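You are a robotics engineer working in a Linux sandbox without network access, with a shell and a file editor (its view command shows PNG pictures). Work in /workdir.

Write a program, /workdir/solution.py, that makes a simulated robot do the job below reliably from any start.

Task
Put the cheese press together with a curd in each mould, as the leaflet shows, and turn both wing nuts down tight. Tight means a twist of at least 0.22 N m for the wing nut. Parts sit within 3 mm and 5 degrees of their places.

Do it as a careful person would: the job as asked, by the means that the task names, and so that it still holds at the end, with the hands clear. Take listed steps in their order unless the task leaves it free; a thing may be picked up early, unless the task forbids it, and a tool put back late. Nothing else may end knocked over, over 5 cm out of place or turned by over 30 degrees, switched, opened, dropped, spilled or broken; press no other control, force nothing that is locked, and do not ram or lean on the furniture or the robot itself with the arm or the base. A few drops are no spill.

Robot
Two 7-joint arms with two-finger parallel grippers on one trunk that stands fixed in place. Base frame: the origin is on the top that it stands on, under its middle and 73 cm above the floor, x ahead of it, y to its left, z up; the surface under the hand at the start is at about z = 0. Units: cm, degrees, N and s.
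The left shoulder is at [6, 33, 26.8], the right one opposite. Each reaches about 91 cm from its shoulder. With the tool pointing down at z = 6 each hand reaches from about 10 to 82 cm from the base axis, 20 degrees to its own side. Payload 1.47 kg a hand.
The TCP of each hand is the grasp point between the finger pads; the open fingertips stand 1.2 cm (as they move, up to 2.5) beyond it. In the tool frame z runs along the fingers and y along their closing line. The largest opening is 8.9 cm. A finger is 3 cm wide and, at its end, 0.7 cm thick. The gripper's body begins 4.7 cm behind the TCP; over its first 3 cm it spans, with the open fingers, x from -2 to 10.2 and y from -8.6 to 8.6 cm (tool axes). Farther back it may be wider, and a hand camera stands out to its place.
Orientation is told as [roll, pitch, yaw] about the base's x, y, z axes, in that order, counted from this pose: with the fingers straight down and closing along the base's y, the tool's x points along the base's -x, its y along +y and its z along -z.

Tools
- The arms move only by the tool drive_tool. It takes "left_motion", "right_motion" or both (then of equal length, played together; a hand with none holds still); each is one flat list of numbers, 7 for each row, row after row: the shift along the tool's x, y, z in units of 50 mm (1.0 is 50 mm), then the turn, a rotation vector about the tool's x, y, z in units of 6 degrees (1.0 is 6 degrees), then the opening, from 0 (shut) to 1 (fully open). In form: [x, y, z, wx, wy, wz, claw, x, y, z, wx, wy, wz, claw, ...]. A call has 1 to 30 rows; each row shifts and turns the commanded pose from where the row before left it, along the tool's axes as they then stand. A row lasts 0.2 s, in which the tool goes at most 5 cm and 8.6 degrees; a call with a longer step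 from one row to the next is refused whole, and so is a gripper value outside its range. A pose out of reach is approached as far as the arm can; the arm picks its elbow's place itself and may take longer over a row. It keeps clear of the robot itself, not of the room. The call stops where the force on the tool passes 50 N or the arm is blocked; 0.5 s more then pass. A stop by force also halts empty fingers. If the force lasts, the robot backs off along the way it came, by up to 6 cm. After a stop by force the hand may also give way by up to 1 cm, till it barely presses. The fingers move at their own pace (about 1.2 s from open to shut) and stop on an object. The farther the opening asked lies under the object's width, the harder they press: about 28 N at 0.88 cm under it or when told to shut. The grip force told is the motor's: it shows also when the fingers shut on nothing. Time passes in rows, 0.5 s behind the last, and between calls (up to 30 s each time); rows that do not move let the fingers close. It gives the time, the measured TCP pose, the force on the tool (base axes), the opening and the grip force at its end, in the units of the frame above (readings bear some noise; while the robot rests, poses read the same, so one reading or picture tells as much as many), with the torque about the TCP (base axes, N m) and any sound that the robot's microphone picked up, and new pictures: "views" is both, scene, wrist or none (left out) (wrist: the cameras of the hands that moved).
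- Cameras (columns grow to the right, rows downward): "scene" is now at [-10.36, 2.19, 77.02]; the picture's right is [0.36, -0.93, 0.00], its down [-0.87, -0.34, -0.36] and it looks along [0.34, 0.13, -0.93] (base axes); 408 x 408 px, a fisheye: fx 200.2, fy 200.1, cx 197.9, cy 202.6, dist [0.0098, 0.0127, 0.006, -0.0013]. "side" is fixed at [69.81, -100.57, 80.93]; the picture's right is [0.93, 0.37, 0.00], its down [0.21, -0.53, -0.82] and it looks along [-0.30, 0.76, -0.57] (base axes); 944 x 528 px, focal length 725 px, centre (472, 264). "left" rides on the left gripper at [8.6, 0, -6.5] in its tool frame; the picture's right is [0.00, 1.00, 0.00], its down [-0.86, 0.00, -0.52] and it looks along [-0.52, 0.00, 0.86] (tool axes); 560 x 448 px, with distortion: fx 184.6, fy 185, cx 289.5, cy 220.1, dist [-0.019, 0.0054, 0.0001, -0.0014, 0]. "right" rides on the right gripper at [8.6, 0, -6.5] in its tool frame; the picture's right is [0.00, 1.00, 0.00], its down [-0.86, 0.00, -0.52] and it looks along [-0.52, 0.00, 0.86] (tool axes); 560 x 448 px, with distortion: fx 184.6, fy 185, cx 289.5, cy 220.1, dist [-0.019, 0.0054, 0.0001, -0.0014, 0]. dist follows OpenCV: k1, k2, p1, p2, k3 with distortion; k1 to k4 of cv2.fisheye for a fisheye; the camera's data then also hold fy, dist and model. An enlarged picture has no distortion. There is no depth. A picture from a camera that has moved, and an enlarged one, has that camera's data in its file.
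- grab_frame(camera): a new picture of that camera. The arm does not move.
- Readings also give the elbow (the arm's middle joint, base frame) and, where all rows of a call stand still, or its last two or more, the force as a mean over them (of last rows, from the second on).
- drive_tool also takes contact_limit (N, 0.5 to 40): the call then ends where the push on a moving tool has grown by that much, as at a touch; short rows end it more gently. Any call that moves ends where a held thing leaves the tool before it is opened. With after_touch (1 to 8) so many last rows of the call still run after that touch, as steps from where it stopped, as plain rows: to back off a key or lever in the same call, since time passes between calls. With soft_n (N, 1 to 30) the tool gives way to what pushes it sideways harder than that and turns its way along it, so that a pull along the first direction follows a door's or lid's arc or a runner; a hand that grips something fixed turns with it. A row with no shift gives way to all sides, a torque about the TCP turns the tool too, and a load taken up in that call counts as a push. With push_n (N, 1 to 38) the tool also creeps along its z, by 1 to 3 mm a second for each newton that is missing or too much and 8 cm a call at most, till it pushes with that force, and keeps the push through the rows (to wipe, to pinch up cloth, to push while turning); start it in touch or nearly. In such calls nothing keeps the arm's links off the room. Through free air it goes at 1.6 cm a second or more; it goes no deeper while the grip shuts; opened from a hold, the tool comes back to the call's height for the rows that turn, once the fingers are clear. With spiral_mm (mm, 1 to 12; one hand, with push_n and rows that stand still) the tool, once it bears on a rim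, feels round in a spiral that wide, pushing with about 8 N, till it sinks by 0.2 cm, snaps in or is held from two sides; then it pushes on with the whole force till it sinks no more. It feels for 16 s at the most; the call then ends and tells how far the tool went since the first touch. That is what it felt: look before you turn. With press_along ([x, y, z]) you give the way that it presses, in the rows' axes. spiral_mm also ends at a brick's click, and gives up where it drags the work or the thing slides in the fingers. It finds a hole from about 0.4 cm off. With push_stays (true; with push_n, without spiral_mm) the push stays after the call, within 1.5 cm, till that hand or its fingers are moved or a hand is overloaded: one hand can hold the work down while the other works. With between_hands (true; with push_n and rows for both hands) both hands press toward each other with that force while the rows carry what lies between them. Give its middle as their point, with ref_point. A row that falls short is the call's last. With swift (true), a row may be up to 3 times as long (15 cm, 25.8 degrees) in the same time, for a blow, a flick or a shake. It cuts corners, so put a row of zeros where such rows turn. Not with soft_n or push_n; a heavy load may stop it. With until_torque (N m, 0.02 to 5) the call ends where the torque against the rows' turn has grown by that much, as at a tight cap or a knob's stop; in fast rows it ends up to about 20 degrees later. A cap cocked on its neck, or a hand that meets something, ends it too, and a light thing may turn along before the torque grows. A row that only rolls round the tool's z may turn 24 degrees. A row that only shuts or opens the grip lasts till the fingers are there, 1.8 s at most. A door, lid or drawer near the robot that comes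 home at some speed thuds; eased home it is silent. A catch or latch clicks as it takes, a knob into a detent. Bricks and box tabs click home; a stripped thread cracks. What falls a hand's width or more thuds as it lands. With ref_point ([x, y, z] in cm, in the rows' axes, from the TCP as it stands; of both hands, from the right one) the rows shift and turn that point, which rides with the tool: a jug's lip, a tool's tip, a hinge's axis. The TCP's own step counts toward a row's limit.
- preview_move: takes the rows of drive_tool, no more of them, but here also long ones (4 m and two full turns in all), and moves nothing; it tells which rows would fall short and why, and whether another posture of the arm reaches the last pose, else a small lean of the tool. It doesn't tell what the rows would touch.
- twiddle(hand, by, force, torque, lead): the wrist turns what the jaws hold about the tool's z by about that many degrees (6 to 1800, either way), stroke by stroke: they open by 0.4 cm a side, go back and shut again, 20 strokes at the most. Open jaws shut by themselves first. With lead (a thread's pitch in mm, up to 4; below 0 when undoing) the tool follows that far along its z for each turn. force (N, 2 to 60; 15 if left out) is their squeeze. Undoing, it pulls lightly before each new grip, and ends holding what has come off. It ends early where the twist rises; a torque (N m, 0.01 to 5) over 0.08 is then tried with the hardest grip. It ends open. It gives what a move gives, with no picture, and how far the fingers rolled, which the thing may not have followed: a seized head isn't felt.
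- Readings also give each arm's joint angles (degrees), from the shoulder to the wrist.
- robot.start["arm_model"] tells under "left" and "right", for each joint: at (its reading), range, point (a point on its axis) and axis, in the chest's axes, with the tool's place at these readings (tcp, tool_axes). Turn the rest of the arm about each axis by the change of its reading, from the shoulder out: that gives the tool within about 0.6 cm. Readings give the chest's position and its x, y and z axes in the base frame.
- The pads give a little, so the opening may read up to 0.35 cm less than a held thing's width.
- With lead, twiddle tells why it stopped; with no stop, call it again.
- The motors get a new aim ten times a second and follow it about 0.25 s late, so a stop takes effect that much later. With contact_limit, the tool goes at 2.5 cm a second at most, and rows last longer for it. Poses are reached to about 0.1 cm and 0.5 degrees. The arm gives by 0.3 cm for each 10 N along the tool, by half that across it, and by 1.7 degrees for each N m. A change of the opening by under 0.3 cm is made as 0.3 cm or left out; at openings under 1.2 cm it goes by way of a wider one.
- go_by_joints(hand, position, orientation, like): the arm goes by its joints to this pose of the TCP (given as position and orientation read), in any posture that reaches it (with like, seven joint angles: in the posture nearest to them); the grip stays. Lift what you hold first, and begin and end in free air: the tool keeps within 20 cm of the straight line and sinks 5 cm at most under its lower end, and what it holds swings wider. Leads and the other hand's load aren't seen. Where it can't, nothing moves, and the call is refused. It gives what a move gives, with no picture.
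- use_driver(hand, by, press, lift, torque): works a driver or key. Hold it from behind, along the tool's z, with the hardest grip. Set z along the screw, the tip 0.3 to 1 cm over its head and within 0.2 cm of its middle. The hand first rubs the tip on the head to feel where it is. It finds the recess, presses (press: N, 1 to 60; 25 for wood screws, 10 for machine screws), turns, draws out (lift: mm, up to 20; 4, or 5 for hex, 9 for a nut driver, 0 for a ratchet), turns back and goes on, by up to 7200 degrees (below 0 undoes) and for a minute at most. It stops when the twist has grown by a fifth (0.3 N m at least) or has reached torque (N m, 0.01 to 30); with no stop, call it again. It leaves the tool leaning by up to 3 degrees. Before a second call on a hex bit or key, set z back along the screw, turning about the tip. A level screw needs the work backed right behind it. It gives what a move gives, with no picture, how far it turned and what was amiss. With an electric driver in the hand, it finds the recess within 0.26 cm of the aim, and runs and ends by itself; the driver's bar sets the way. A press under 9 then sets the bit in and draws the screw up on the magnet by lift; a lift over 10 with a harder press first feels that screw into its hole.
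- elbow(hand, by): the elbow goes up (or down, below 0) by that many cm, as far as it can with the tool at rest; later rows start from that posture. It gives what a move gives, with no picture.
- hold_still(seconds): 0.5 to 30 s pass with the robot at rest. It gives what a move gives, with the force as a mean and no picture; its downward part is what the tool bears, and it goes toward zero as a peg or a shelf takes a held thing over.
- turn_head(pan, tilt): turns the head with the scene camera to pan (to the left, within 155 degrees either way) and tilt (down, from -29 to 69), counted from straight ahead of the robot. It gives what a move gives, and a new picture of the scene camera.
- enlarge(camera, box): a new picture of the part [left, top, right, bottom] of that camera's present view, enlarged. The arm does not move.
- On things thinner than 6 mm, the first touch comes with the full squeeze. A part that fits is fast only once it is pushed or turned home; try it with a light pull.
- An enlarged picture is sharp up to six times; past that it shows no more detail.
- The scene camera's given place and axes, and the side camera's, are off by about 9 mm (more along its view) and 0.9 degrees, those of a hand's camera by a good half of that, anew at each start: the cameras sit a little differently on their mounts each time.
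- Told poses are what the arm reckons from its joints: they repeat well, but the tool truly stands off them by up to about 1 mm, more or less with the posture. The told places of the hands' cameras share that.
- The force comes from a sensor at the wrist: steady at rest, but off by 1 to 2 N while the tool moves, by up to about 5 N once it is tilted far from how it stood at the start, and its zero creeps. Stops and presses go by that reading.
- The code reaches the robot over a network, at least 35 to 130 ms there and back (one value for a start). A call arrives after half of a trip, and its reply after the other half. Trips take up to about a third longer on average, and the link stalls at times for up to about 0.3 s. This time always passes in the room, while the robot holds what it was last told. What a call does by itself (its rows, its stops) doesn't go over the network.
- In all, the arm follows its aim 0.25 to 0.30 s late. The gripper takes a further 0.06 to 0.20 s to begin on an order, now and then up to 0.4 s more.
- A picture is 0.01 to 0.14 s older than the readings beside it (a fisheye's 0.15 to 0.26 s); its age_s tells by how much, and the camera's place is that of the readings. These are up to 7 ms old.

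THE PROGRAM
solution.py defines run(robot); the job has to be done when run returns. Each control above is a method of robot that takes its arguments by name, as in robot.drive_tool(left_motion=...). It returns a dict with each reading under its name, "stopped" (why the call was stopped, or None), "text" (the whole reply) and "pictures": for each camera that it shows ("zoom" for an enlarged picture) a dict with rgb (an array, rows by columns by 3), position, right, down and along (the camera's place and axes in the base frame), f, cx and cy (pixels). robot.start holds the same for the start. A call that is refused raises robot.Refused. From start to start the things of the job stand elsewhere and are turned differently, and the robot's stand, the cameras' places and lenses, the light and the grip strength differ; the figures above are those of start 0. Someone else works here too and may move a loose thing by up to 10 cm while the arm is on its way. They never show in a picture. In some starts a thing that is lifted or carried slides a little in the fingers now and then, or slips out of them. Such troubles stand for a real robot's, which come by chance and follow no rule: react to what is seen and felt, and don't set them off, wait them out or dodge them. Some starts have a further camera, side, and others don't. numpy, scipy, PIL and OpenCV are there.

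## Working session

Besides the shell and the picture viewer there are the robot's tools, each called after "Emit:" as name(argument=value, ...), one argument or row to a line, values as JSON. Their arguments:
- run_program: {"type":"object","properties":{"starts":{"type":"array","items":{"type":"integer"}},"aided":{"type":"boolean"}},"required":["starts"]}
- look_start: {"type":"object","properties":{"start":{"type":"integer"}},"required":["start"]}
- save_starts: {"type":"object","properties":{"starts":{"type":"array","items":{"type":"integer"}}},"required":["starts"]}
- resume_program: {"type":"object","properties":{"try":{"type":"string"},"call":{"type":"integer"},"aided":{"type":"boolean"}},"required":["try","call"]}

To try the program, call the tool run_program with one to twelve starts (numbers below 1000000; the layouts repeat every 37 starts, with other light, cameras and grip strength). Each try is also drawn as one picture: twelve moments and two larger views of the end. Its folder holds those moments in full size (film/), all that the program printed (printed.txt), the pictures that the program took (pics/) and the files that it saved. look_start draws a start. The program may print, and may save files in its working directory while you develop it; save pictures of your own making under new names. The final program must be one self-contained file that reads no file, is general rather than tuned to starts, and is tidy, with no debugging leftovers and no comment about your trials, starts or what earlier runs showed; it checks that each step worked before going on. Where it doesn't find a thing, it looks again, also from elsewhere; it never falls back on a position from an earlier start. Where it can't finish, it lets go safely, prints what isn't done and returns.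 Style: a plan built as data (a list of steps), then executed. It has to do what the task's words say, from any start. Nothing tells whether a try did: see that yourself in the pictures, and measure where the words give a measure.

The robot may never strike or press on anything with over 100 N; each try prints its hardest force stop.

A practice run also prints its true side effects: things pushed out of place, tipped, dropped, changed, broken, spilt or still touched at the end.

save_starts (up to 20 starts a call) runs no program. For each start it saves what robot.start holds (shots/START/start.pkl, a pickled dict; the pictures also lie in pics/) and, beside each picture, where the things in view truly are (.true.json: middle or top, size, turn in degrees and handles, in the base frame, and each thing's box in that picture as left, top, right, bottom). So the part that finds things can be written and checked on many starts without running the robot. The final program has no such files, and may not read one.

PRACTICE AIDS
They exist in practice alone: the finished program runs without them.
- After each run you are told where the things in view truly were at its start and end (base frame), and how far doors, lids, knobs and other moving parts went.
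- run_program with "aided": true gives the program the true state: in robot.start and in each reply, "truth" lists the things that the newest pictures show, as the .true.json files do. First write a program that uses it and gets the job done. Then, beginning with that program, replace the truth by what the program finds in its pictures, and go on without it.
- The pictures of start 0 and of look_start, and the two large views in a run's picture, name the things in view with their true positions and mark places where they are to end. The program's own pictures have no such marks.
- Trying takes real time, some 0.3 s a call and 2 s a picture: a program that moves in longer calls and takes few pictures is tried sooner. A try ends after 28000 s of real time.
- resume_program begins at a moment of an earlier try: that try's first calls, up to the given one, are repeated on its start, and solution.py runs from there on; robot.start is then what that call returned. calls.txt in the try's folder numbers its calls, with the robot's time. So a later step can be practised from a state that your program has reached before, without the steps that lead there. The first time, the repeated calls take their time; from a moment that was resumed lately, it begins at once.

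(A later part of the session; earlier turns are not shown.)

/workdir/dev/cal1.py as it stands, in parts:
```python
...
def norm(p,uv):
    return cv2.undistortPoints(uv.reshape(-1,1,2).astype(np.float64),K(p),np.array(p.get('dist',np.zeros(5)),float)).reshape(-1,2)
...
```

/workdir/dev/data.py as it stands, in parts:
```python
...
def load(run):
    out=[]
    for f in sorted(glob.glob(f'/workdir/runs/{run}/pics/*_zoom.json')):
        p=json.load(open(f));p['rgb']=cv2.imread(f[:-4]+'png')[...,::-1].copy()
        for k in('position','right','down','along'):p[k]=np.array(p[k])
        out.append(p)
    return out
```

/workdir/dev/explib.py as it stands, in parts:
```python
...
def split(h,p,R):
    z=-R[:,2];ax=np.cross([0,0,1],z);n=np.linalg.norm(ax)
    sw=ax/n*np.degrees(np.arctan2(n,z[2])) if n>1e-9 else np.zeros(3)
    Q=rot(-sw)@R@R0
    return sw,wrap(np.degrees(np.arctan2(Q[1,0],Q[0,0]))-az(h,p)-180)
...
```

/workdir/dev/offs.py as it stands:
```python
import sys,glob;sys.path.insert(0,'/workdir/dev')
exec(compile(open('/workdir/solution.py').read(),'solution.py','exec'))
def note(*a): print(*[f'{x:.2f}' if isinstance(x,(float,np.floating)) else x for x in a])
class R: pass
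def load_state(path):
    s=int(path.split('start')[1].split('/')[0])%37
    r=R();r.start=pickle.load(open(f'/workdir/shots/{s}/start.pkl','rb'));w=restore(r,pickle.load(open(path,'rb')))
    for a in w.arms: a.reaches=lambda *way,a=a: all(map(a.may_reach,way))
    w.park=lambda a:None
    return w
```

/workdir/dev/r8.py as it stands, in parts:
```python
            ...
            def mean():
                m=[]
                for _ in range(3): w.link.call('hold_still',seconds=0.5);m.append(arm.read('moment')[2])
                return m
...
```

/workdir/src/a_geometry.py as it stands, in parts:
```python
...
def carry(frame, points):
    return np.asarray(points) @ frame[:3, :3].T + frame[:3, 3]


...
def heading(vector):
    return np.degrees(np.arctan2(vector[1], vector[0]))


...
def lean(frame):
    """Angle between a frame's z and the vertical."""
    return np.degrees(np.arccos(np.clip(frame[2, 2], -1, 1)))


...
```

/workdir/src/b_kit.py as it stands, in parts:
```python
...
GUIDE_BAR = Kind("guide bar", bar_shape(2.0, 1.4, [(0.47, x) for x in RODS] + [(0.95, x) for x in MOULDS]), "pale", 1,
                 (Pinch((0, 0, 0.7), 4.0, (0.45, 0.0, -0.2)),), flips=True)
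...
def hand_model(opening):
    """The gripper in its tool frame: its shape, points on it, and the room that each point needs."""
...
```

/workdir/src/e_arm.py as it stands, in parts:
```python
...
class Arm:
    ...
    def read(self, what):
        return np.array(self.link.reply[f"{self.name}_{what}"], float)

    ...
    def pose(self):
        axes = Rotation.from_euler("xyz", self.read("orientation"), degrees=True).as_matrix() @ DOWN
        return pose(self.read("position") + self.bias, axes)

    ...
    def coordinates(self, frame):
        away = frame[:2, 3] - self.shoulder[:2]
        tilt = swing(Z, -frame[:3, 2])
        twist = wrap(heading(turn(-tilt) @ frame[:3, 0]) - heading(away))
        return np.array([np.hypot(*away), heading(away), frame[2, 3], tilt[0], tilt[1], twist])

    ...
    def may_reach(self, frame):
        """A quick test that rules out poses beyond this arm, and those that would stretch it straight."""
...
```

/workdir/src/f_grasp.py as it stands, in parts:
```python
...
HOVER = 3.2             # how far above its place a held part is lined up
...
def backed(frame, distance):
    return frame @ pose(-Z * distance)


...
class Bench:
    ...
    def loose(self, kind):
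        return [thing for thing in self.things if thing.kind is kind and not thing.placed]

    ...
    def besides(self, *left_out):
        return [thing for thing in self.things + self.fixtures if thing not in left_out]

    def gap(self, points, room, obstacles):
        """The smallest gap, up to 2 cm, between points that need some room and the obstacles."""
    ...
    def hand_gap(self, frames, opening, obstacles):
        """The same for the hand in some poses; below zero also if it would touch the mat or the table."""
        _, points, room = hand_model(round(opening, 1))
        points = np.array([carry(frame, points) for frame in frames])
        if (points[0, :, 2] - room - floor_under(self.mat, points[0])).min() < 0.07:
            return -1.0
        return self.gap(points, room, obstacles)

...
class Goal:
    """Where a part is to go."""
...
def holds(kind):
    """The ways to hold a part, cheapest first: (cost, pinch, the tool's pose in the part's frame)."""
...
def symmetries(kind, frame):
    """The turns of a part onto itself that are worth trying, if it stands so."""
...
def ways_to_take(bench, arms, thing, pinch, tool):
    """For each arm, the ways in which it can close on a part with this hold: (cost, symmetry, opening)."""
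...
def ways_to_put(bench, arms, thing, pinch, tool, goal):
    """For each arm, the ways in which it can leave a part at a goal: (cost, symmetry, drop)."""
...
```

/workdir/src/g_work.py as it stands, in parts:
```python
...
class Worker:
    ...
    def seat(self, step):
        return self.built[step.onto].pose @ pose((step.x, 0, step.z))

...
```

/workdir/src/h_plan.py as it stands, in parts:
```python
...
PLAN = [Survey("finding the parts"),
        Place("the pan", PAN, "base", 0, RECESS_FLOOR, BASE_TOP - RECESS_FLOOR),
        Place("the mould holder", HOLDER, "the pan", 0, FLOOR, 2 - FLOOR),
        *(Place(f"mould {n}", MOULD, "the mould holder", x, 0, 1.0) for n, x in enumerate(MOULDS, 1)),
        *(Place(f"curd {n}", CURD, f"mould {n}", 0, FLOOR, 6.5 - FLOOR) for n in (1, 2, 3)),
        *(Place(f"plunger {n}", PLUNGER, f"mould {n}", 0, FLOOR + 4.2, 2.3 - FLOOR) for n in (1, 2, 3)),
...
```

```bash
cd /workdir; cat dev/lg.sh; for s in 6 29 24; do echo "== $s"; grep -n "===== 13" runs/038_start$s/out.txt; awk '/===== 13/{f=1} f' runs/038_start$s/out.txt | grep -v "recheck\|  seat" | cut -c1-230 | head -14; done
```

```text
# lg.sh run [from-tag] : the log, short
grep -v "  detect\| things \|  stop stopped in row.*changed" /workdir/runs/$1/out.txt | sed -n "/${2:-.}/,\$p" | sed 's/  */ /g' | cut -c1-${3:-190}
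== 6
182: 586.0 #434 ===== 13
 586.0 #434 ===== 13
 608.2 #450   base [ 0.01 -0.01  0.01 -0.   -0.    0.16] 0.83 1148
 608.2 #450   detect guide bar (0.63 n965 [19  3  2] 152) (0.40 n948 [19  3  1] 6) (0.33 n881 [21  3  4] 104) (0.32 n881 [20  3  3] 76)
 608.2 #450 things [('press bar', [47.4, 6.5, 1.9], 0), ('wing nut', [48.1, -16.6, 1.9], 90), ('wing nut', [53.1, -37.3, 0.9], 89), ('washer', [48.0, 43.1, 2.1], 0), ('washer', [48.0, 37.6, 2.0], 0), ('guide bar', [19.5, 2.8, 1.6]
 608.2 #451 nudge right [19.49  2.83  1.57] [ 19.5  -14.57   4.37] [19.49 -4.82  4.37]
 663.3 #480   base [-0.    0.    0.01 -0.   -0.   -0.03] 0.83 1148
 663.3 #480   detect guide bar (0.77 n947 [18  9  0] 1) (0.76 n948 [18  9  0] 1) (0.76 n947 [18  9  1] 179) (0.76 n947 [18  9  1] 179)
 663.3 #480 things [('press bar', [47.4, 6.5, 1.9], 0), ('wing nut', [48.1, -16.6, 1.9], 90), ('wing nut', [53.1, -37.3, 0.9], 89), ('washer', [48.0, 43.1, 2.1], 0), ('washer', [48.0, 37.6, 2.0], 0), ('guide bar', [17.9, 8.7, 0.7]
 663.3 #480 ===== r480
 690.1 #497   base [-0.03 -0.02  0.06 -0.   -0.   -0.  ] 0.81 1152
 690.1 #497   detect guide bar (0.78 n933 [18  9  0] 0) (0.78 n934 [18  9  0] 0) (0.75 n933 [18  9  1] 180) (0.56 n974 [18  9  1] 21)
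 690.1 #497 things [('press bar', [47.4, 6.5, 1.9], 0), ('wing nut', [48.1, -16.6, 1.9], 90), ('wing nut', [53.1, -37.3, 0.9], 89), ('washer', [48.0, 43.1, 2.1], 0), ('washer', [48.0, 37.6, 2.0], 0), ('guide bar', [17.9, 8.7, 0.8]
 690.1 #497 TROUBLE no hand can take the guide bar 
 690.1 #497 ===== t497
== 29
207: 644.5 #465 ===== 13
 644.5 #465 ===== 13
 665.6 #481   base [-0.02 -0.01  0.07 -0.    0.    0.11] 0.89 1064
 665.6 #481   detect guide bar (0.72 n943 [14  6  1] 7) (0.72 n943 [14  6  1] 7) (0.70 n943 [14  6  2] 173) (0.70 n943 [14  6  2] 173)
 665.6 #481 things [('press bar', [47.5, 4.2, 1.9], 0), ('wing nut', [47.0, -17.0, 1.9], 88), ('wing nut', [51.6, -23.2, 1.9], 90), ('washer', [48.0, 37.7, 2.1], 0), ('washer', [48.0, 43.2, 2.2], 0), ('guide bar', [14.1, 5.7, 1.4]
 665.6 #481 TROUBLE no hand can take the guide bar 
 665.6 #481 ===== t481
 696.9 #499   base [ 0.06  0.01  0.05  0.    0.   -0.02] 0.92 1000
 696.9 #499   detect guide bar (0.75 n953 [14  6  1] 5) (0.75 n953 [14  6  1] 5) (0.71 n953 [14  6  2] 175) (0.52 n905 [14  6  2] 160)
 696.9 #499 things [('press bar', [47.5, 4.2, 1.9], 0), ('wing nut', [47.0, -17.0, 1.9], 88), ('wing nut', [51.6, -23.2, 1.9], 90), ('washer', [48.0, 37.7, 2.1], 0), ('washer', [48.0, 43.2, 2.2], 0), ('guide bar', [14.1, 5.7, 1.3]
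 696.9 #499 TROUBLE no hand can take the guide bar 
 696.9 #499 ===== t499
 727.5 #517   base [ 0.01 -0.03  0.04  0.    0.   -0.03] 0.91 1029
 727.5 #517   detect guide bar (0.74 n952 [14  6  1] 5) (0.74 n952 [14  6  1] 6) (0.70 n952 [14  6  2] 174) (0.70 n952 [14  6  2] 175)
 727.5 #517 things [('press bar', [47.5, 4.2, 1.9], 0), ('wing nut', [47.0, -17.0, 1.9], 88), ('wing nut', [51.6, -23.2, 1.9], 90), ('washer', [48.0, 37.7, 2.1], 0), ('washer', [48.0, 43.2, 2.2], 0), ('guide bar', [14.0, 5.6, 1.3]
== 24
248: 650.8 #514 ===== 13
 650.8 #514 ===== 13
 650.8 #515 grasp left guide bar 2.06 [ 24.07 -67.7    2.64  -0.    -0.   -28.69] [ 38.15 -38.88  14.19  -0.    -0.   -51.32] [0.   0.   2.64] 5.80 0.00
 654.4 #519 refit base [-0.03 -0.06  0.01 -0.   -0.    0.09] 0.88 0.82 273
 658.6 #523 refit guide bar [ 0.09  0.02 -0.    0.   -0.   -0.15] 0.96 0.96 180
 660.5 #525   stop stopped in row 13 (left hand): the force on the tool changed by as muc
 665.6 #526 TROUBLE the fingers met something beside the guide bar 
 665.6 #526 ===== t526
 685.7 #543   detect guide bar (0.70 n584 [10  6  0] 0) (0.69 n584 [10  6  1] 180) (0.56 n646 [11 13  1] 180) (0.55 n647 [11 13  0] 0)
 685.7 #543 things [('press bar', [48.7, 4.5, 1.9], 0), ('wing nut', [46.3, -17.8, 1.9], 88), ('wing nut', [50.4, -27.4, 1.9], 90), ('washer', [48.1, 42.6, 2.1], 0), ('washer', [48.2, 48.1, 2.1], 0), ('guide bar', [9.8, 6.2, 0.7],
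 710.4 #560   detect guide bar (0.78 n588 [10  6  0] 0) (0.78 n588 [10  6  0] 0) (0.72 n579 [10  6  0] 0) (0.30 n586 [11  6  3] 127)
 710.4 #560 things [('press bar', [48.7, 4.5, 1.9], 0), ('wing nut', [46.3, -17.8, 1.9], 88), ('wing nut', [50.4, -27.4, 1.9], 90), ('washer', [48.1, 42.6, 2.1], 0), ('washer', [48.2, 48.1, 2.1], 0), ('guide bar', [9.8, 6.2, 0.7],
 710.4 #560 TROUBLE no hand can take the guide bar 
 710.4 #560 ===== t560
 737.4 #578   detect guide bar (0.80 n592 [10  6  0] 0) (0.79 n592 [10  6  0] 0) (0.77 n592 [10  6  1] 180) (0.66 n579 [11 13  0] 0)
```

```bash
cd /workdir; cat > /tmp/t10.py <<'EOF'
exec(open('/workdir/dev/offs.py').read())
for run,st in (('038_start6','13'),('038_start6','t497'),('038_start29','t481'),('038_start24','t560')):
    w=load_state(f'/workdir/runs/{run}/state_{st}.pkl');b=w.bench;bar=b.loose(GUIDE_BAR)[0];step=PLAN[14]
    goal=Goal(w.seat(step),step.entry+HOVER,step.kind.drop)
    print(run,st,bar.middle,'axis',bar.pose[:3,0],'z',bar.pose[:3,2],'mat',b.mat.pose[:3,3],heading(b.mat.pose[:3,0]))
    for cost,pinch,tool in holds(GUIDE_BAR):
        for sym in symmetries(GUIDE_BAR,bar.pose):
            at=bar.pose@sym@tool;others=b.besides(bar);op=pinch.width+1
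            gaps={o.kind.name:round(b.gap(np.array([carry(f,hand_model(op)[1]) for f in [backed(at,d) for d in (0,1.2,3,6,9)]]),hand_model(op)[2],[o]),2) for o in others}
            print('  ',round(cost,1),round(lean(at)),[a.may_reach(at) and a.may_reach(backed(at,9)) for a in w.arms],[a.coordinates(at)[[0,1,5]].round() for a in w.arms],round(b.hand_gap([at],pinch.width,others),2),{k:v for k,v in gaps.items() if v<1})
        t=ways_to_take(b,w.arms,bar,pinch,tool);p=ways_to_put(b,w.arms,bar,pinch,tool,goal);print('   take',[len(x) for x in t.values()],'put',[len(x) for x in p.values()])
EOF
python3 /tmp/t10.py | cut -c1-220; grep -c preview runs/038_start{6,29,24}/out.txt
```

```text
038_start6 13 [19.57  2.84  1.59] axis [-0.  1. -0.] z [-0.47  0.    0.88] mat [35.96  3.91 -0.  ] 90.00593791495716
   0.0 152 [np.True_, np.False_] [array([ 33., -67., -23.]), array([  38.,   71., -160.])] -1.0 {'mast': np.float64(-0.86)}
   0.0 152 [np.False_, np.True_] [array([ 33., -67., 157.]), array([38., 71., 20.])] -1.0 {'mast': np.float64(-0.86)}
   take [0, 0] put [2, 2]
   0.0 152 [np.False_, np.True_] [array([ 33., -67., 157.]), array([38., 71., 20.])] -1.0 {'mast': np.float64(-0.86)}
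   0.0 152 [np.True_, np.False_] [array([ 33., -67., -23.]), array([  38.,   71., -160.])] -1.0 {'mast': np.float64(-0.86)}
   take [0, 0] put [2, 2]
   0.6 152 [np.True_, np.False_] [array([ 33., -68., -22.]), array([  38.,   71., -161.])] -0.15 {'mast': np.float64(-1.07)}
   0.6 152 [np.False_, np.True_] [array([ 33., -68., 158.]), array([38., 71., 19.])] -0.15 {'mast': np.float64(-1.07)}
   take [0, 0] put [2, 2]
   0.6 152 [np.False_, np.True_] [array([ 33., -68., 158.]), array([38., 71., 19.])] -0.15 {'mast': np.float64(-1.07)}
   0.6 152 [np.True_, np.False_] [array([ 33., -68., -22.]), array([  38.,   71., -161.])] -0.15 {'mast': np.float64(-1.07)}
   take [0, 0] put [2, 2]
   1.2 152 [np.True_, np.False_] [array([ 33., -68., -22.]), array([  38.,   71., -161.])] -0.15 {'mast': np.float64(-1.16)}
   1.2 152 [np.False_, np.True_] [array([ 33., -68., 158.]), array([38., 71., 19.])] -0.15 {'mast': np.float64(-1.16)}
   take [0, 0] put [2, 2]
   1.2 152 [np.False_, np.True_] [array([ 33., -68., 158.]), array([38., 71., 19.])] -0.15 {'mast': np.float64(-1.16)}
   1.2 152 [np.True_, np.False_] [array([ 33., -68., -22.]), array([  38.,   71., -161.])] -0.15 {'mast': np.float64(-1.16)}
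   take [0, 0] put [2, 2]
038_start6 t497 [17.95  8.72  0.78] axis [0. 1. 0.] z [ 0. -0.  1.] mat [35.96  3.91 -0.  ] 90.00593791495716
   0.0 180 [np.True_, np.False_] [array([ 27., -64., -26.]), array([  43.,   74., -164.])] -1.0 {}
   0.0 180 [np.True_, np.True_] [array([ 27., -64., 154.]), array([43., 74., 16.])] -1.0 {}
   take [0, 0] put [2, 2]
   0.0 180 [np.True_, np.True_] [array([ 27., -64., 154.]), array([43., 74., 16.])] -1.0 {}
   0.0 180 [np.True_, np.False_] [array([ 27., -64., -26.]), array([  43.,   74., -164.])] -1.0 {}
   take [0, 0] put [2, 2]
   0.6 180 [np.True_, np.False_] [array([ 27., -64., -26.]), array([  43.,   74., -164.])] -1.0 {}
   0.6 180 [np.True_, np.True_] [array([ 27., -64., 154.]), array([43., 74., 16.])] -1.0 {}
   take [0, 0] put [2, 2]
   0.6 180 [np.True_, np.True_] [array([ 27., -64., 154.]), array([43., 74., 16.])] -1.0 {}
   0.6 180 [np.True_, np.False_] [array([ 27., -64., -26.]), array([  43.,   74., -164.])] -1.0 {}
   take [0, 0] put [2, 2]
   1.2 180 [np.True_, np.False_] [array([ 27., -64., -26.]), array([  43.,   74., -164.])] -1.0 {}
   1.2 180 [np.True_, np.True_] [array([ 27., -64., 154.]), array([43., 74., 16.])] -1.0 {}
   take [0, 0] put [2, 2]
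   1.2 180 [np.True_, np.True_] [array([ 27., -64., 154.]), array([43., 74., 16.])] -1.0 {}
   1.2 180 [np.True_, np.False_] [array([ 27., -64., -26.]), array([  43.,   74., -164.])] -1.0 {}
   take [0, 0] put [2, 2]
038_start29 t481 [14.08  5.7   1.37] axis [ 0.35 -0.94  0.03] z [-0.12 -0.02  0.99] mat [37.5   4.19 -0.  ] 90.41354596802886
   0.0 173 [np.False_, np.True_] [array([  28.,  -74., -175.]), array([39., 79., 32.])] -0.79 {'mast': np.float64(-1.47)}
   0.0 173 [np.True_, np.True_] [array([ 28., -74.,   5.]), array([  39.,   79., -148.])] -0.79 {'mast': np.float64(-1.47)}
   take [0, 0] put [2, 2]
   0.0 173 [np.True_, np.True_] [array([ 28., -74.,   5.]), array([  39.,   79., -148.])] -0.79 {'mast': np.float64(-1.47)}
   0.0 173 [np.False_, np.True_] [array([  28.,  -74., -175.]), array([39., 79., 32.])] -0.79 {'mast': np.float64(-1.47)}
   take [0, 0] put [2, 2]
   0.6 173 [np.False_, np.True_] [array([  28.,  -74., -175.]), array([39., 79., 32.])] -0.85 {'mast': np.float64(-1.44)}
   0.6 173 [np.True_, np.True_] [array([ 28., -74.,   5.]), array([  39.,   79., -148.])] -0.85 {'mast': np.float64(-1.44)}
   take [0, 0] put [2, 2]
   0.6 173 [np.True_, np.True_] [array([ 28., -74.,   5.]), array([  39.,   79., -148.])] -0.85 {'mast': np.float64(-1.44)}
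   0.6 173 [np.False_, np.True_] [array([  28.,  -74., -175.]), array([39., 79., 32.])] -0.85 {'mast': np.float64(-1.44)}
   take [0, 0] put [2, 2]
   1.2 173 [np.False_, np.True_] [array([  28.,  -74., -175.]), array([39., 79., 32.])] -0.87 {'mast': np.float64(-1.41)}
   1.2 173 [np.True_, np.True_] [array([ 28., -74.,   5.]), array([  39.,   79., -148.])] -0.87 {'mast': np.float64(-1.41)}
   take [0, 0] put [2, 2]
   1.2 173 [np.True_, np.True_] [array([ 28., -74.,   5.]), array([  39.,   79., -148.])] -0.87 {'mast': np.float64(-1.41)}
   1.2 173 [np.False_, np.True_] [array([  28.,  -74., -175.]), array([39., 79., 32.])] -0.87 {'mast': np.float64(-1.41)}
   take [0, 0] put [2, 2]
038_start24 t560 [9.81 6.18 0.7 ] axis [-0.13 -0.99  0.  ] z [0. 0. 1.] mat [36.14  8.99 -0.  ] 90.03577951035952
   0.0 180 [np.False_, np.True_] [array([ 27., -82., 164.]), array([39., 84., -2.])] -0.98 {'mast': np.float64(-0.98)}
   0.0 180 [np.True_, np.False_] [array([ 27., -82., -16.]), array([ 39.,  84., 178.])] -1.38 {'mast': np.float64(-1.38)}
   take [0, 0] put [2, 2]
   0.0 180 [np.True_, np.False_] [array([ 27., -82., -16.]), array([ 39.,  84., 178.])] -1.38 {'mast': np.float64(-1.38)}
   0.0 180 [np.False_, np.True_] [array([ 27., -82., 164.]), array([39., 84., -2.])] -0.98 {'mast': np.float64(-0.98)}
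   take [0, 0] put [2, 2]
   0.6 180 [np.False_, np.True_] [array([ 27., -82., 164.]), array([39., 84., -2.])] -0.98 {'mast': np.float64(-0.98)}
   0.6 180 [np.True_, np.False_] [array([ 27., -82., -16.]), array([ 39.,  84., 178.])] -1.32 {'mast': np.float64(-1.32)}
   take [0, 0] put [2, 2]
   0.6 180 [np.True_, np.False_] [array([ 27., -82., -16.]), array([ 39.,  84., 178.])] -1.32 {'mast': np.float64(-1.32)}
   0.6 180 [np.False_, np.True_] [array([ 27., -82., 164.]), array([39., 84., -2.])] -0.98 {'mast': np.float64(-0.98)}
   take [0, 0] put [2, 2]
   1.2 180 [np.False_, np.True_] [array([ 27., -82., 164.]), array([39., 84., -2.])] -0.98 {'mast': np.float64(-0.98)}
   1.2 180 [np.True_, np.False_] [array([ 27., -82., -16.]), array([ 39.,  84., 178.])] -1.29 {'mast': np.float64(-1.29)}
   take [0, 0] put [2, 2]
   1.2 180 [np.True_, np.False_] [array([ 27., -82., -16.]), array([ 39.,  84., 178.])] -1.29 {'mast': np.float64(-1.29)}
   1.2 180 [np.False_, np.True_] [array([ 27., -82., 164.]), array([39., 84., -2.])] -0.98 {'mast': np.float64(-0.98)}
   take [0, 0] put [2, 2]
runs/038_start6/out.txt:13
runs/038_start29/out.txt:9
runs/038_start24/out.txt:66
```

```bash
cd /workdir; bash dev/lg.sh 038_start19 "===== 08" 200 | grep -v "recheck\| seat \|stroke" | sed -n 1,75p
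```

```text
 558.7 #346 ===== 08
 558.7 #347 grasp right plunger 0.23 [38.41 22.74 8. -0. 0. 7.3 ] [ 47.68 51.01 15.1 0. -0. -21.46] [0. 0. 7.] 3.40 0.00
 563.8 #351 refit plunger [-0.06 0.12 -0.08 -0. -0. 0. ] 0.71 0.99 65
 570.7 #354 gripped False 1.6 24.7 [0.2 0.2 0.3] [-0.03 0. 0. ]
 574.5 #358 hold [ 0.06 0.09 0.11 0.43 -1.22 0.02] 0.81 0.92 54 1.6 24.8
 578.4 #362 hold [-0.03 0.03 0.04 0.26 0.22 0.01] 0.87 0.85 56 1.6 25.1
 578.4 #362 refit mould [ 0.01 0.05 -0.01 -0. -0. 0. ] 0.91 0.64 47
 582.7 #364 lower True 1.58 [0.3 0.5 2.2] [ 0.02 -0.08 0. ]
 582.7 #365 stop stopped in row 2 (right hand): it sank and bears again, or is held fro
 591.9 #365 spiral [-0.25 -0.14 -2.07] stopped in row 2 (right hand): it sank and bears again, or is held from two sides; the commanded pose is now the measured one
 591.9 #365 lower False -0.49 [0. 0.2 2. ] [ 0.03 -0.02 -0.01]
 597.1 #370 refit mould [ 0.07 -0.04 -0.06 -0. 0. 0. ] 0.95 0.72 70
 597.1 #370 judge plunger [ 0. 0.01 -0.01 -0. -0. -0. ] 0.78 0.99 43
 597.1 #370 judge plunger [ 0.04 -0.12 0.39 -1.29 -2.3 -0. ] 0.75 0.99 41
 597.1 #370 ===== 09
 597.1 #371 grasp right plunger 0.68 [35.42 6.5 8. -0. -0. 29.91] [ 53.05 55.47 15.1 0. -0. -25.91] [0. 0. 7.] 3.40 0.00
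 601.9 #375 refit plunger [-0.14 0.02 -0.07 0. -0. -0. ] 0.77 0.99 65
 608.8 #378 gripped False 1.6 25.0 [ 0.5 -0.1 0.6] [ 0.02 0.05 -0.01]
 612.6 #382 hold [ 0.01 0.1 0.09 0.39 -1.41 0.02] 0.83 0.90 53 1.6 24.5
 618.5 #386 hold [-0.04 0.03 0.04 0.28 0.3 0.01] 0.89 0.88 57 1.6 25.0
 618.5 #386 refit mould [ 0.02 -0.02 -0.01 -0. 0. 0. ] 0.90 0.73 47
 623.6 #388 lower False -0.24 [-0.1 0. 0.9] [ 0.04 0.01 -0.01]
 628.8 #393 refit mould [-0.08 -0.02 -0.06 0. 0. -0. ] 0.96 0.72 68
 628.8 #393 judge plunger [-0.18 0.05 -0.01 0.01 0. 0. ] 0.85 0.83 39
 628.8 #393 judge plunger [ 0.18 0.01 0.45 -0.43 -4.77 0. ] 0.72 0.79 42
 628.8 #393 ===== 10
 628.8 #394 grasp right plunger 0.05 [39.06 -7.02 8. -0. 0. 29.6 ] [ 42.78 45.58 15.1 0. -0. -16.03] [0. 0. 7.] 3.40 0.00
 634.2 #398 refit plunger [ 0.1 -0.13 -0.07 0. 0. -0. ] 0.78 0.99 65
 641.3 #401 gripped False 1.6 23.5 [ 0.2 -0.2 0.6] [ 0.02 0. -0.01]
 645.1 #405 hold [ 0. 0.1 0.08 0.3 -1.39 0.01] 0.77 0.91 54 1.6 23.5
 649.8 #409 hold [-0.06 0.02 0.05 0.28 0.51 0.01] 0.85 0.90 57 1.6 22.7
 649.8 #409 refit mould [ 0.01 -0.01 -0.01 -0. -0. -0. ] 0.90 0.71 47
 654.9 #411 lower False -0.24 [-0.1 -0.3 1.3] [ 0.02 0.05 -0.01]
 660.2 #416 refit mould [-0.07 0.05 -0.05 0. 0. 0. ] 0.94 0.78 68
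 660.2 #416 judge plunger [-0.1 -0.05 -0. -0.02 0. -0. ] 0.82 0.99 40
 660.2 #416 judge plunger [ 0.02 -0.12 0.4 -0.76 -2.79 -0. ] 0.76 0.99 39
 660.2 #416 ===== 11
 669.1 #420 grasp left spacer 2.14 [ 41.91 -2.49 9.6 0. 0. -11.44] [ 33.25 -26.82 12.15 0. -0. 11.5 ] [0. 0. 8.6] 3.80 3.15
 674.1 #424 refit base [-0.37 -0.2 0. -0. -0. 0.16] 0.92 0.74 81
 677.8 #428 refit spacer [-0.04 -0.07 -0. 0. 0. 0. ] 0.93 0.98 43
 685.0 #431 gripped False 1.96 26.8 [ 0.3 -0.2 0.1] [-0.04 0.07 -0.01]
 688.7 #435 hold [-0.33 -0.15 -0.03 -0.86 -0.36 -0.01] 0.95 0.97 36 1.92 25.8
 692.8 #439 hold [-0.02 -0.03 0.01 -0.3 0.13 -0. ] 0.92 0.98 39 1.92 26.4
 692.8 #439 refit base [ 0.01 0.02 0. -0. -0. 0.03] 0.89 0.68 78
 695.2 #442 hold [ 0. -0. 0. -0.03 0.03 -0. ] 0.92 0.99 39 1.92 26.1
 695.2 #442 refit base [-0.01 -0.01 0. -0. -0. 0.02] 0.89 0.68 78
 697.6 #445 hold [-0. -0. 0. -0. -0. -0.] 0.92 0.98 39 1.92 25.7
 697.6 #445 refit base [-0.01 -0. 0. -0. -0. -0. ] 0.88 0.67 79
 702.2 #448 lower True 12.77 [0.5 0.2 1.2] [-0.05 0.08 -0.01]
 712.3 #449 spiral [-0.18 -0.04 -4.21] None
 713.4 #450 lower True 8.57 [-0.2 0. 1.6] [-0.02 0.07 0. ]
 714.5 #451 lower True 8.57 [ 0.5 -0.1 0.7] [-0.07 0.1 -0.01]
 725.6 #452 spiral [-0.12 0.08 -4.22] None
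 728.3 #453 lower False -0.04 [0.2 0.6 0.2] [ 0. 0.07 -0.01]
 733.3 #458 judge spacer [-0.04 0. 0. 0.01 0. 0. ] 0.89 0.99 26
 733.3 #458 judge spacer [-0.09 0.03 0.05 0.28 0.26 0. ] 0.88 0.99 27
 733.3 #458 ===== 12
 733.3 #459 grasp left spacer 2.79 [ 44.81 -11.61 9.6 0. 0. -33.55] [ 52.09 -55.68 12.15 0. -0. 10.56] [0. 0. 8.6] 3.80 3.15
 738.0 #463 refit base [ 0.03 0.12 0. -0. -0. 0.04] 0.85 0.77 88
 742.2 #467 refit spacer [ 0.1 0.04 -0. -0. 0. -0. ] 0.92 0.99 43
 749.2 #470 gripped False 1.88 24.0 [ 0.5 0. -0.2] [ 0. 0.07 -0.01]
 752.9 #474 hold [-0.22 -0.11 0.37 0.06 -2.7 0.01] 0.75 0.97 36 1.88 24.2
 757.9 #478 hold [-0.02 -0.07 0.01 -0.65 0.16 -0.07] 0.79 0.98 39 1.88 23.9
 757.9 #478 refit base [ 0.01 0.02 -0.01 -0. -0. -0.02] 0.90 0.78 102
 760.2 #481 hold [ 0. -0.02 -0. -0.26 -0.08 -0.02] 0.76 0.99 39 1.88 23.4
 760.2 #481 refit base [ 0.04 0.01 -0.01 -0. -0. 0.01] 0.90 0.78 103
 762.6 #484 hold [ 0. -0.01 -0.01 -0.11 0.05 -0.01] 0.78 0.98 39 1.88 23.5
 762.6 #484 refit base [ 0. 0. -0.01 -0. -0. 0. ] 0.92 0.79 102
 767.7 #487 lower True 12.40 [0.3 0.4 0.9] [-0.02 0.09 -0.01]
 767.7 #488 stop stopped in row 2 (left hand): it sank and bears again, or is held from
 784.2 #488 spiral [-0.25 0.24 -4.25] stopped in row 2 (left hand): it sank and bears again, or is held from two sides; the commanded pose is now the measured one
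 785.3 #489 lower True 8.12 [ 0.5 -0.1 -0.1] [-0.01 0.06 -0.02]
 789.8 #490 lower False -0.03 [ 0.6 0.2 -0.1] [-0.02 0.08 -0.01]
 795.1 #495 judge spacer [0.06 0.04 0. 0.01 0. 0. ] 0.84 0.99 24
 795.1 #495 judge spacer [ 0.03 0.07 0.04 0.27 0.06 -0. ] 0.83 0.99 23
```

```bash
cd /workdir; bash dev/lg.sh 038_start19 "===== 13" 200 | grep -v "recheck\| seat \|stroke" | sed -n 1,42p; grep -n "things" runs/038_start19/out.txt | cut -c1-330 | tail -5; cat > dev/tr.py <<'EOF'
# tr.py run name : how things of that name truly moved
import pickle,sys,numpy as np
R=pickle.load(open(f'/workdir/runs/{sys.argv[1]}/rec.pkl','rb'));last=None
for r in R:
    now=sorted((tuple(np.round(t['centre'],1).tolist()),round(t['tilt'])) for t in r['truth'] if sys.argv[2] in t['name'])
    new=[n for n in now if last is None or all(np.abs(np.subtract(n[0],o[0])).max()>0.35 for o in last)]
    if new: print(r['call'],r['kind'],r['tag'],new)
    last=(last or [])[-6:]+now
EOF
python3 dev/tr.py 038_start19 plunger
```

```text
 795.1 #495 ===== 13
 795.1 #496 grasp left guide bar 1.72 [ 35.54 -72.55 2.64 0. -0. -18.98] [ 41.34 -44.38 14.19 0. -0. -45.71] [0. 0. 2.64] 5.00 0.00
 798.8 #500 refit base [-0.05 -0.1 0.02 -0. 0. 0.09] 0.88 0.81 258
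 802.6 #504 refit guide bar [-0.29 -0.15 0.03 -0. -0. 0.15] 0.96 0.88 176
 810.1 #507 TROUBLE the fingers met something beside the guide bar 
 810.1 #507 ===== t507
 845.1 #527 base [ 0.29 0.1 -0.02 -0. -0. -0.26] 0.81 1020
 845.1 #528 grasp right guide bar 1.94 [33.9 71.76 2.64 0. -0. 16.84] [47.23 51.27 14.19 0. -0. 38.47] [0. 0. 2.64] 5.00 0.00
 853.0 #532 refit base [ 0.07 0.11 -0.03 -0. 0. -0.03] 0.85 0.81 243
 856.9 #536 refit guide bar [-0. 0.14 -0.07 0. 0. -0.05] 0.97 0.76 175
 856.9 #536 TROUBLE the guide bar has shifted 
 856.9 #536 ===== t536
 858.8 #538 grasp right guide bar 2.68 [33.94 71.54 3.29 -0. -0. 17.01] [47.25 51.12 14.84 0. -0. 38.6 ] [0. 0. 3.29] 5.80 0.00
 862.7 #542 refit base [ 0.04 -0.03 -0.03 -0. 0. -0.02] 0.85 0.86 271
 866.6 #546 refit guide bar [-0.01 -0.03 -0.07 0. 0. -0. ] 0.97 0.81 179
 873.6 #549 gripped False 4.0 28.4 [-0.2 -0.7 1. ] [ 0.21 -0.03 0.01]
 877.3 #553 hold [-0.02 0.11 0.12 -0. -0.04 -0.02] 0.94 0.90 123 4.0 27.7
 881.3 #557 hold [-0.01 0. 0.03 -0.05 -0.05 0.01] 0.92 0.91 123 4.0 27.3
 881.3 #557 refit base [-0.03 0.07 -0. 0. 0. -0. ] 0.91 0.76 63
 887.3 #559 lower True 3.52 [ 0.5 1.3 -1. ] [ 0.04 0. -0.05]
 888.5 #560 lower True 3.40 [-0.1 0.5 -0.1] [ 0.11 -0.03 -0.01]
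 889.8 #561 lower True 3.19 [ 0.2 0.7 -0.3] [-0.01 -0.02 -0.02]
 907.1 #562 spiral [-0.11 -0.17 -0.33] None
 908.3 #563 lower True 2.85 [ 0.5 -0.3 0.8] [-0.04 0. 0.24]
 913.0 #568 hold [-0.19 -0. -0.14 -0.09 -4.5 0.09] 0.95 0.89 115 4.0 27.5
 913.0 #568 refit base [-0.01 -0.33 0.01 -0. -0. -0.46] 0.89 0.86 65
 916.1 #571 hold [ 0.01 -0. -0.02 -0.07 -0.03 0.01] 0.94 0.93 129 4.0 26.9
 916.1 #571 refit base [ 0. -0.01 0. -0. -0. -0.15] 0.88 0.83 58
 920.3 #573 lower True 7.79 [-0.2 -0.1 0.9] [ 0.1 -0.04 -0.01]
 933.0 #574 spiral [ 0. -0.31 -4.94] None
 935.6 #575 lower False -0.15 [ 0. -1.8 1.2] [ 0.19 -0.08 -0.13]
 940.7 #580 judge guide bar [ 0.15 0.06 -0. -0. -0. 0.1 ] 0.91 0.91 149
 940.7 #580 judge guide bar [ 0.16 0.05 -0.02 -0.47 -0.04 0.1 ] 0.91 0.92 149
 940.7 #580 ===== 14
 947.5 #583 grasp left press bar 0.68 [ 52.62 -36.39 3.76 0. 0. -63.2 ] [ 41.43 -44.86 18.06 0. -0. -46.06] [0. 0. 2.76] 5.00 0.00
 954.5 #587 refit base [ 0.07 -0.19 0.01 -0. 0. 0.2 ] 0.89 0.85 250
 957.9 #591 refit press bar [ 0.25 0.05 -0.01 -0. 0. 0.51] 0.95 0.93 129
 964.9 #594 gripped False 3.2 26.1 [ 0.6 -0.3 0. ] [ 0.14 0.07 -0.02]
 968.8 #598 hold [ 0. -0.15 0.03 -0.06 -0.21 0.04] 0.90 0.80 58 3.2 26.1
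 972.7 #602 hold [-0. -0.02 0.03 0. -0.39 0.28] 0.90 0.87 58 3.2 26.1
 972.7 #602 refit base [ 0.03 0.03 0. 0. -0. -0.02] 0.95 0.76 61
 975.0 #605 hold [-0. 0. 0.01 0.01 0.26 0.03] 0.92 0.85 57 3.2 25.9
365:1144.5 #718 things [('wing nut', [51.6, -40.2, 0.9], 93), ('wing nut', [39.7, -26.8, 2.2], 5)]
384:1219.3 #763 things [('wing nut', [51.7, -40.2, 0.9], 87)]
390:1254.5 #787 things [('wing nut', [53.2, -40.4, 0.9], 93)]
407:1308.5 #825 things [('wing nut', [46.0, -34.7, 2.1], 0)]
470:1532.0 #988 things []
93 base placed [((41.3, -28.9, 4.6), 0), ((41.5, -18.0, 4.6), 0), ((44.9, -37.7, 4.6), 0)]
358 plunger held [((41.5, -18.0, 10.1), 0)]
362 plunger held [((35.8, 4.2, 17.0), 1)]
370 mould placed [((35.7, 4.1, 11.7), 0)]
382 plunger held [((41.3, -29.0, 10.1), 0)]
386 plunger held [((36.0, 10.9, 16.9), 1)]
393 mould placed [((36.0, 10.9, 11.7), 0)]
405 plunger held [((44.9, -37.7, 10.1), 0)]
409 plunger held [((35.9, -2.3, 17.0), 2)]
416 mould placed [((35.9, -2.2, 11.7), 0)]
568 guide bar held [((25.0, -3.2, 2.7), 107), ((35.4, 10.4, 11.7), 0), ((35.5, 3.7, 11.7), 0)]
```

View /workdir/runs/038_start19/film.png

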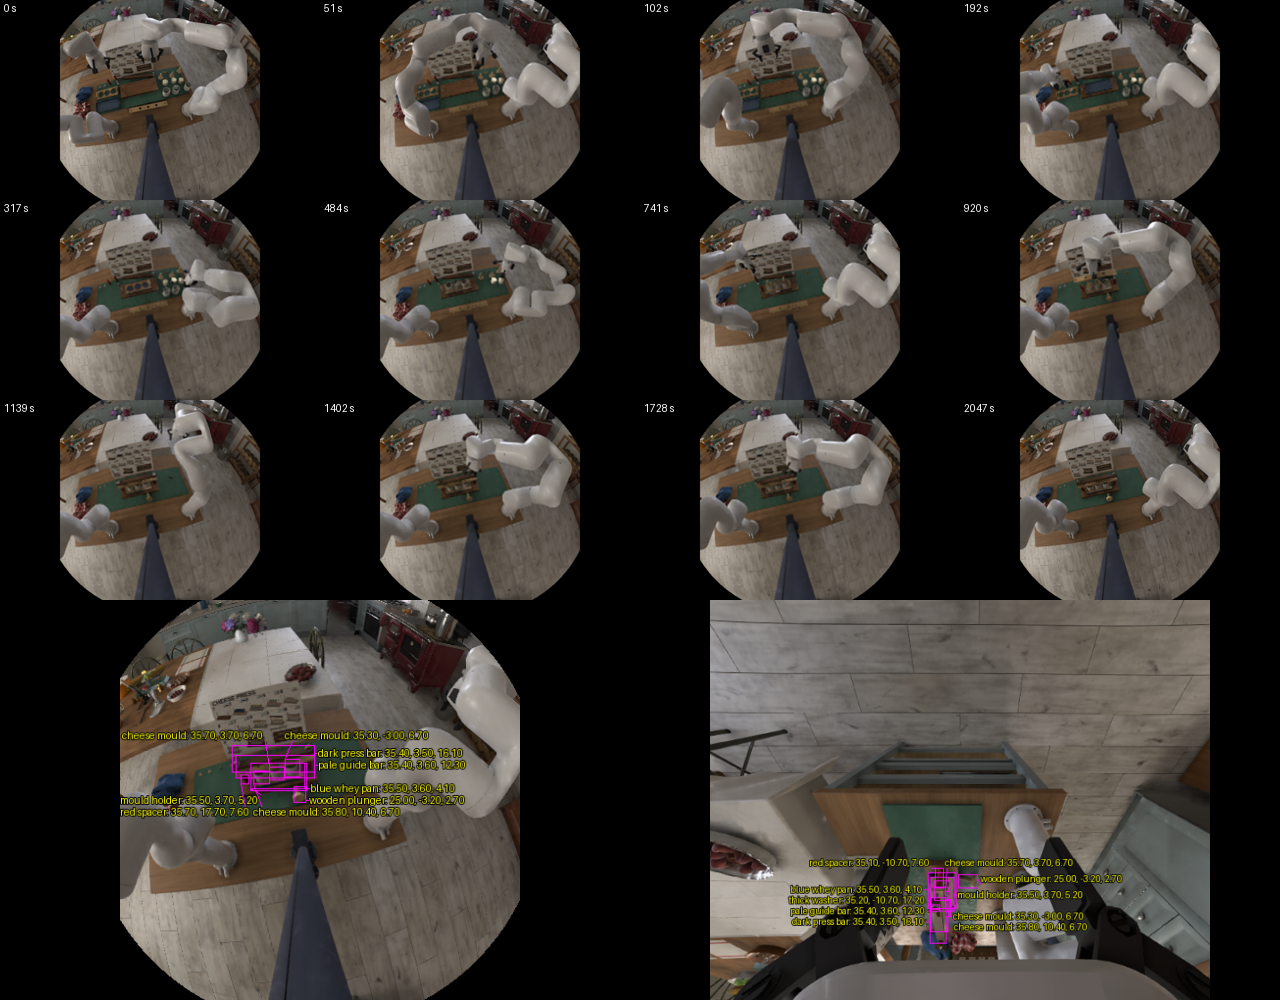

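```bash
cd /workdir; cat > dev/bias.py <<'EOF'
import pickle,glob,sys,numpy as np,collections
np.set_printoptions(precision=2,suppress=True,linewidth=200)
NAME={'pan':'pan','mould holder':'holder','mould':'cheese mould','plunger':'plunger','guide bar':'guide','press bar':'press bar','spacer':'spacer','curd':'curd','washer':'washer'}
E=collections.defaultdict(list);P=collections.defaultdict(list)
for f in [f for p in sys.argv[1:] for f in glob.glob(f'/workdir/runs/{p}*/rec.pkl')]:
    R=pickle.load(open(f,'rb'));bars=[t['centre'] for t in R[-1]['truth'] if 'press bar' in t['name'] and t['centre'][2]>15]
    for r in R:
        if r['kind'] not in NAME: continue
        T=[np.array(t['centre']) for t in r['truth'] if NAME[r['kind']] in t['name']];T=[t for t in T if np.linalg.norm(t-r['mid'])<1]
        if T: E[r['kind'],r['tag'],r['side']].append(r['mid']-T[0])
    # where things stood before the guide bar came
    before=[r for r in R if r['kind']=='spacer' and r['tag']=='judged']
    first=[t['centre'] for t in R[0]['truth'] if 'pan' in t['name']]
    if before:
        T=before[-1]['truth'];sp=[t['centre'] for t in T if 'spacer' in t['name'] and 7.3<t['centre'][2]<7.8]
        if len(sp)<2: continue
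        c=np.mean(sp,0)[:2];row=[]
        for k in('pan','holder','cheese mould','plunger'):
            for t in T:
                if k in t['name']:
                    d=np.array(t['centre'][:2])-c;d[1]-=6.7*round(d[1]/6.7)
                    if np.abs(d).max()<1: P[k].append(d);row+=[d]*(k=='plunger')
        print(f.split('/')[-2],np.array(row).ravel())
for k in sorted(E): print(k,len(E[k]),np.mean(E[k],0),np.std(E[k],0))
for k in P: print(k,np.mean(P[k],0),np.std(P[k],0))
EOF
python3 dev/bias.py 034 038
```

```text
034_start5 [ 0.1  0.1  0.3 -0.1  0.2  0.1]
034_start17 [0.15 0.45 0.35 0.35 0.25 0.35]
034_start9 [ 0.4 -0.2  0.5 -0.2  0.3 -0. ]
034_start27 [ 0.45  0.1   0.25 -0.1   0.35  0.2 ]
034_start13 [ 0.55 -0.1   0.55  0.1   0.55  0.1 ]
034_start6 [0.  0.2 0.  0.3 0.  0.1]
034_start16 [0.2 0.2 0.2 0.1 0.5 0. ]
034_start4 [ 0.3 -0.1  0.1 -0.2  0.3 -0.2]
034_start14 [ 0.35 -0.05  0.25 -0.05  0.35  0.05]
034_start12 [ 0.5 -0.2  0.5 -0.1  0.3 -0. ]
034_start29 [ 0.4   0.25  0.5   0.15  0.4  -0.05]
038_start23 [ 0.3  -0.05  0.   -0.05  0.3  -0.15]
038_start22 [0.2 0.3 0.3 0.1 0.4 0.1]
038_start6 [-0.05  0.25  0.15  0.15 -0.15  0.15]
038_start26 [ 0.15  0.1   0.15 -0.1   0.25 -0.1 ]
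038_start25 [0.1  0.25 0.4  0.05 0.2  0.05]
038_start29 [ 0.6   0.05  0.3  -0.15  0.5  -0.05]
038_start13 [0.45 0.15 0.35 0.15 0.35 0.15]
038_start18 [0.2 0.1 0.2 0.3 0.2 0.1]
038_start19 [0.3 0.2 0.5 0.3 0.4 0.6]
038_start17 [0.35 0.3  0.25 0.3  0.35 0.2 ]
038_start21 [0.35 0.3  0.45 0.2  0.35 0.2 ]
038_start24 [0.1 0.4 0.2 0.4 0.1 0.4]
('curd', 'held', -1) 154 [ 0.05  0.03 -0.03] [0.13 0.11 0.08]
('curd', 'judged', -1) 69 [ 0.04  0.03 -0.  ] [0.1 0.1 0. ]
('curd', 'loose', -1) 75 [ 0.05  0.03 -0.01] [0.1  0.1  0.02]
('guide bar', 'held', -1) 14 [ 0.11  0.03 -0.05] [0.08 0.12 0.08]
('guide bar', 'held', 1) 22 [-0.01 -0.09  0.  ] [0.11 0.1  0.04]
('guide bar', 'judged', -1) 6 [ 0.1   0.03 -0.04] [0.06 0.08 0.01]
('guide bar', 'judged', 1) 11 [-0.02 -0.04 -0.04] [0.12 0.1  0.01]
('guide bar', 'loose', -1) 7 [ 0.12 -0.   -0.02] [0.08 0.1  0.05]
('guide bar', 'loose', 1) 14 [ 0.01 -0.05  0.  ] [0.11 0.09 0.02]
('mould', 'held', -1) 138 [ 0.03 -0.   -0.03] [0.15 0.15 0.11]
('mould', 'held', 1) 25 [ 0.   -0.   -0.05] [0.13 0.08 0.05]
('mould', 'judged', -1) 57 [ 0.04  0.01 -0.06] [0.11 0.14 0.02]
('mould', 'judged', 1) 12 [ 0.04 -0.05 -0.07] [0.13 0.1  0.01]
('mould', 'loose', -1) 64 [ 0.01 -0.   -0.07] [0.13 0.11 0.05]
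('mould', 'loose', 1) 16 [-0.01 -0.03 -0.09] [0.12 0.09 0.03]
('mould', 'placed', -1) 304 [ 0.05  0.03 -0.04] [0.12 0.1  0.04]
('mould holder', 'held', -1) 3 [ 0.12 -0.01  0.2 ] [0.01 0.03 0.02]
('mould holder', 'held', 1) 47 [0.06 0.03 0.13] [0.11 0.13 0.05]
('mould holder', 'judged', -1) 1 [0.01 0.08 0.09] [0. 0. 0.]
('mould holder', 'judged', 1) 21 [-0.01  0.04  0.06] [0.09 0.1  0.02]
('mould holder', 'loose', -1) 1 [0.08 0.02 0.14] [0. 0. 0.]
('mould holder', 'loose', 1) 22 [0.03 0.03 0.08] [0.11 0.11 0.03]
('mould holder', 'placed', -1) 75 [ 0.05 -0.    0.03] [0.13 0.14 0.04]
('mould holder', 'placed', 1) 12 [-0.    0.    0.03] [0.12 0.09 0.02]
('pan', 'held', -1) 2 [ 0.06  0.11 -0.01] [0.01 0.   0.01]
('pan', 'held', 1) 44 [-0.03  0.12 -0.08] [0.13 0.19 0.13]
('pan', 'judged', -1) 1 [0.12 0.11 0.01] [0. 0. 0.]
('pan', 'judged', 1) 22 [-0.02  0.06 -0.04] [0.12 0.1  0.06]
('pan', 'loose', -1) 1 [ 0.13  0.12 -0.03] [0. 0. 0.]
('pan', 'loose', 1) 23 [-0.01  0.11 -0.06] [0.12 0.13 0.04]
('pan', 'placed', -1) 2 [ 0.09  0.02 -0.01] [0.   0.01 0.01]
('pan', 'placed', 1) 25 [ 0.    0.05 -0.07] [0.16 0.11 0.09]
('plunger', 'held', -1) 154 [ 0.04  0.02 -0.05] [0.13 0.1  0.06]
('plunger', 'judged', -1) 69 [ 0.07  0.03 -0.  ] [0.11 0.09 0.  ]
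('plunger', 'loose', -1) 72 [ 0.02 -0.   -0.04] [0.1  0.1  0.03]
('press bar', 'held', -1) 11 [ 0.06  0.11 -0.09] [0.06 0.09 0.06]
('press bar', 'held', 1) 27 [ 0.   -0.12 -0.1 ] [0.1  0.12 0.08]
('press bar', 'judged', -1) 5 [ 0.07  0.08 -0.01] [0.03 0.14 0.  ]
('press bar', 'judged', 1) 12 [ 0.01 -0.09 -0.  ] [0.1  0.15 0.  ]
('press bar', 'loose', -1) 5 [ 0.06  0.09 -0.01] [0.04 0.07 0.02]
('press bar', 'loose', 1) 12 [-0.   -0.07 -0.02] [0.11 0.1  0.01]
('spacer', 'held', -1) 4 [0.07 0.05 0.04] [0.03 0.01 0.02]
('spacer', 'held', 1) 94 [ 0.05  0.04 -0.03] [0.1  0.13 0.1 ]
('spacer', 'judged', -1) 2 [ 0.02 -0.   -0.05] [0.01 0.02 0.  ]
('spacer', 'judged', 1) 46 [-0.    0.11 -0.05] [0.12 0.24 0.  ]
('spacer', 'loose', -1) 2 [0.07 0.02 0.01] [0. 0. 0.]
('spacer', 'loose', 1) 44 [ 0.04  0.02 -0.01] [0.1  0.11 0.01]
('washer', 'held', 1) 36 [0.08 0.01 0.02] [0.1  0.12 0.07]
('washer', 'judged', 1) 16 [0.04 0.01 0.05] [0.11 0.12 0.  ]
('washer', 'loose', 1) 17 [ 0.04 -0.01 -0.02] [0.1  0.12 0.04]
pan [ 0.06 -0.01] [0.06 0.09]
holder [0.18 0.06] [0.1  0.13]
cheese mould [0.24 0.08] [0.15 0.16]
plunger [0.29 0.1 ] [0.16 0.18]
```

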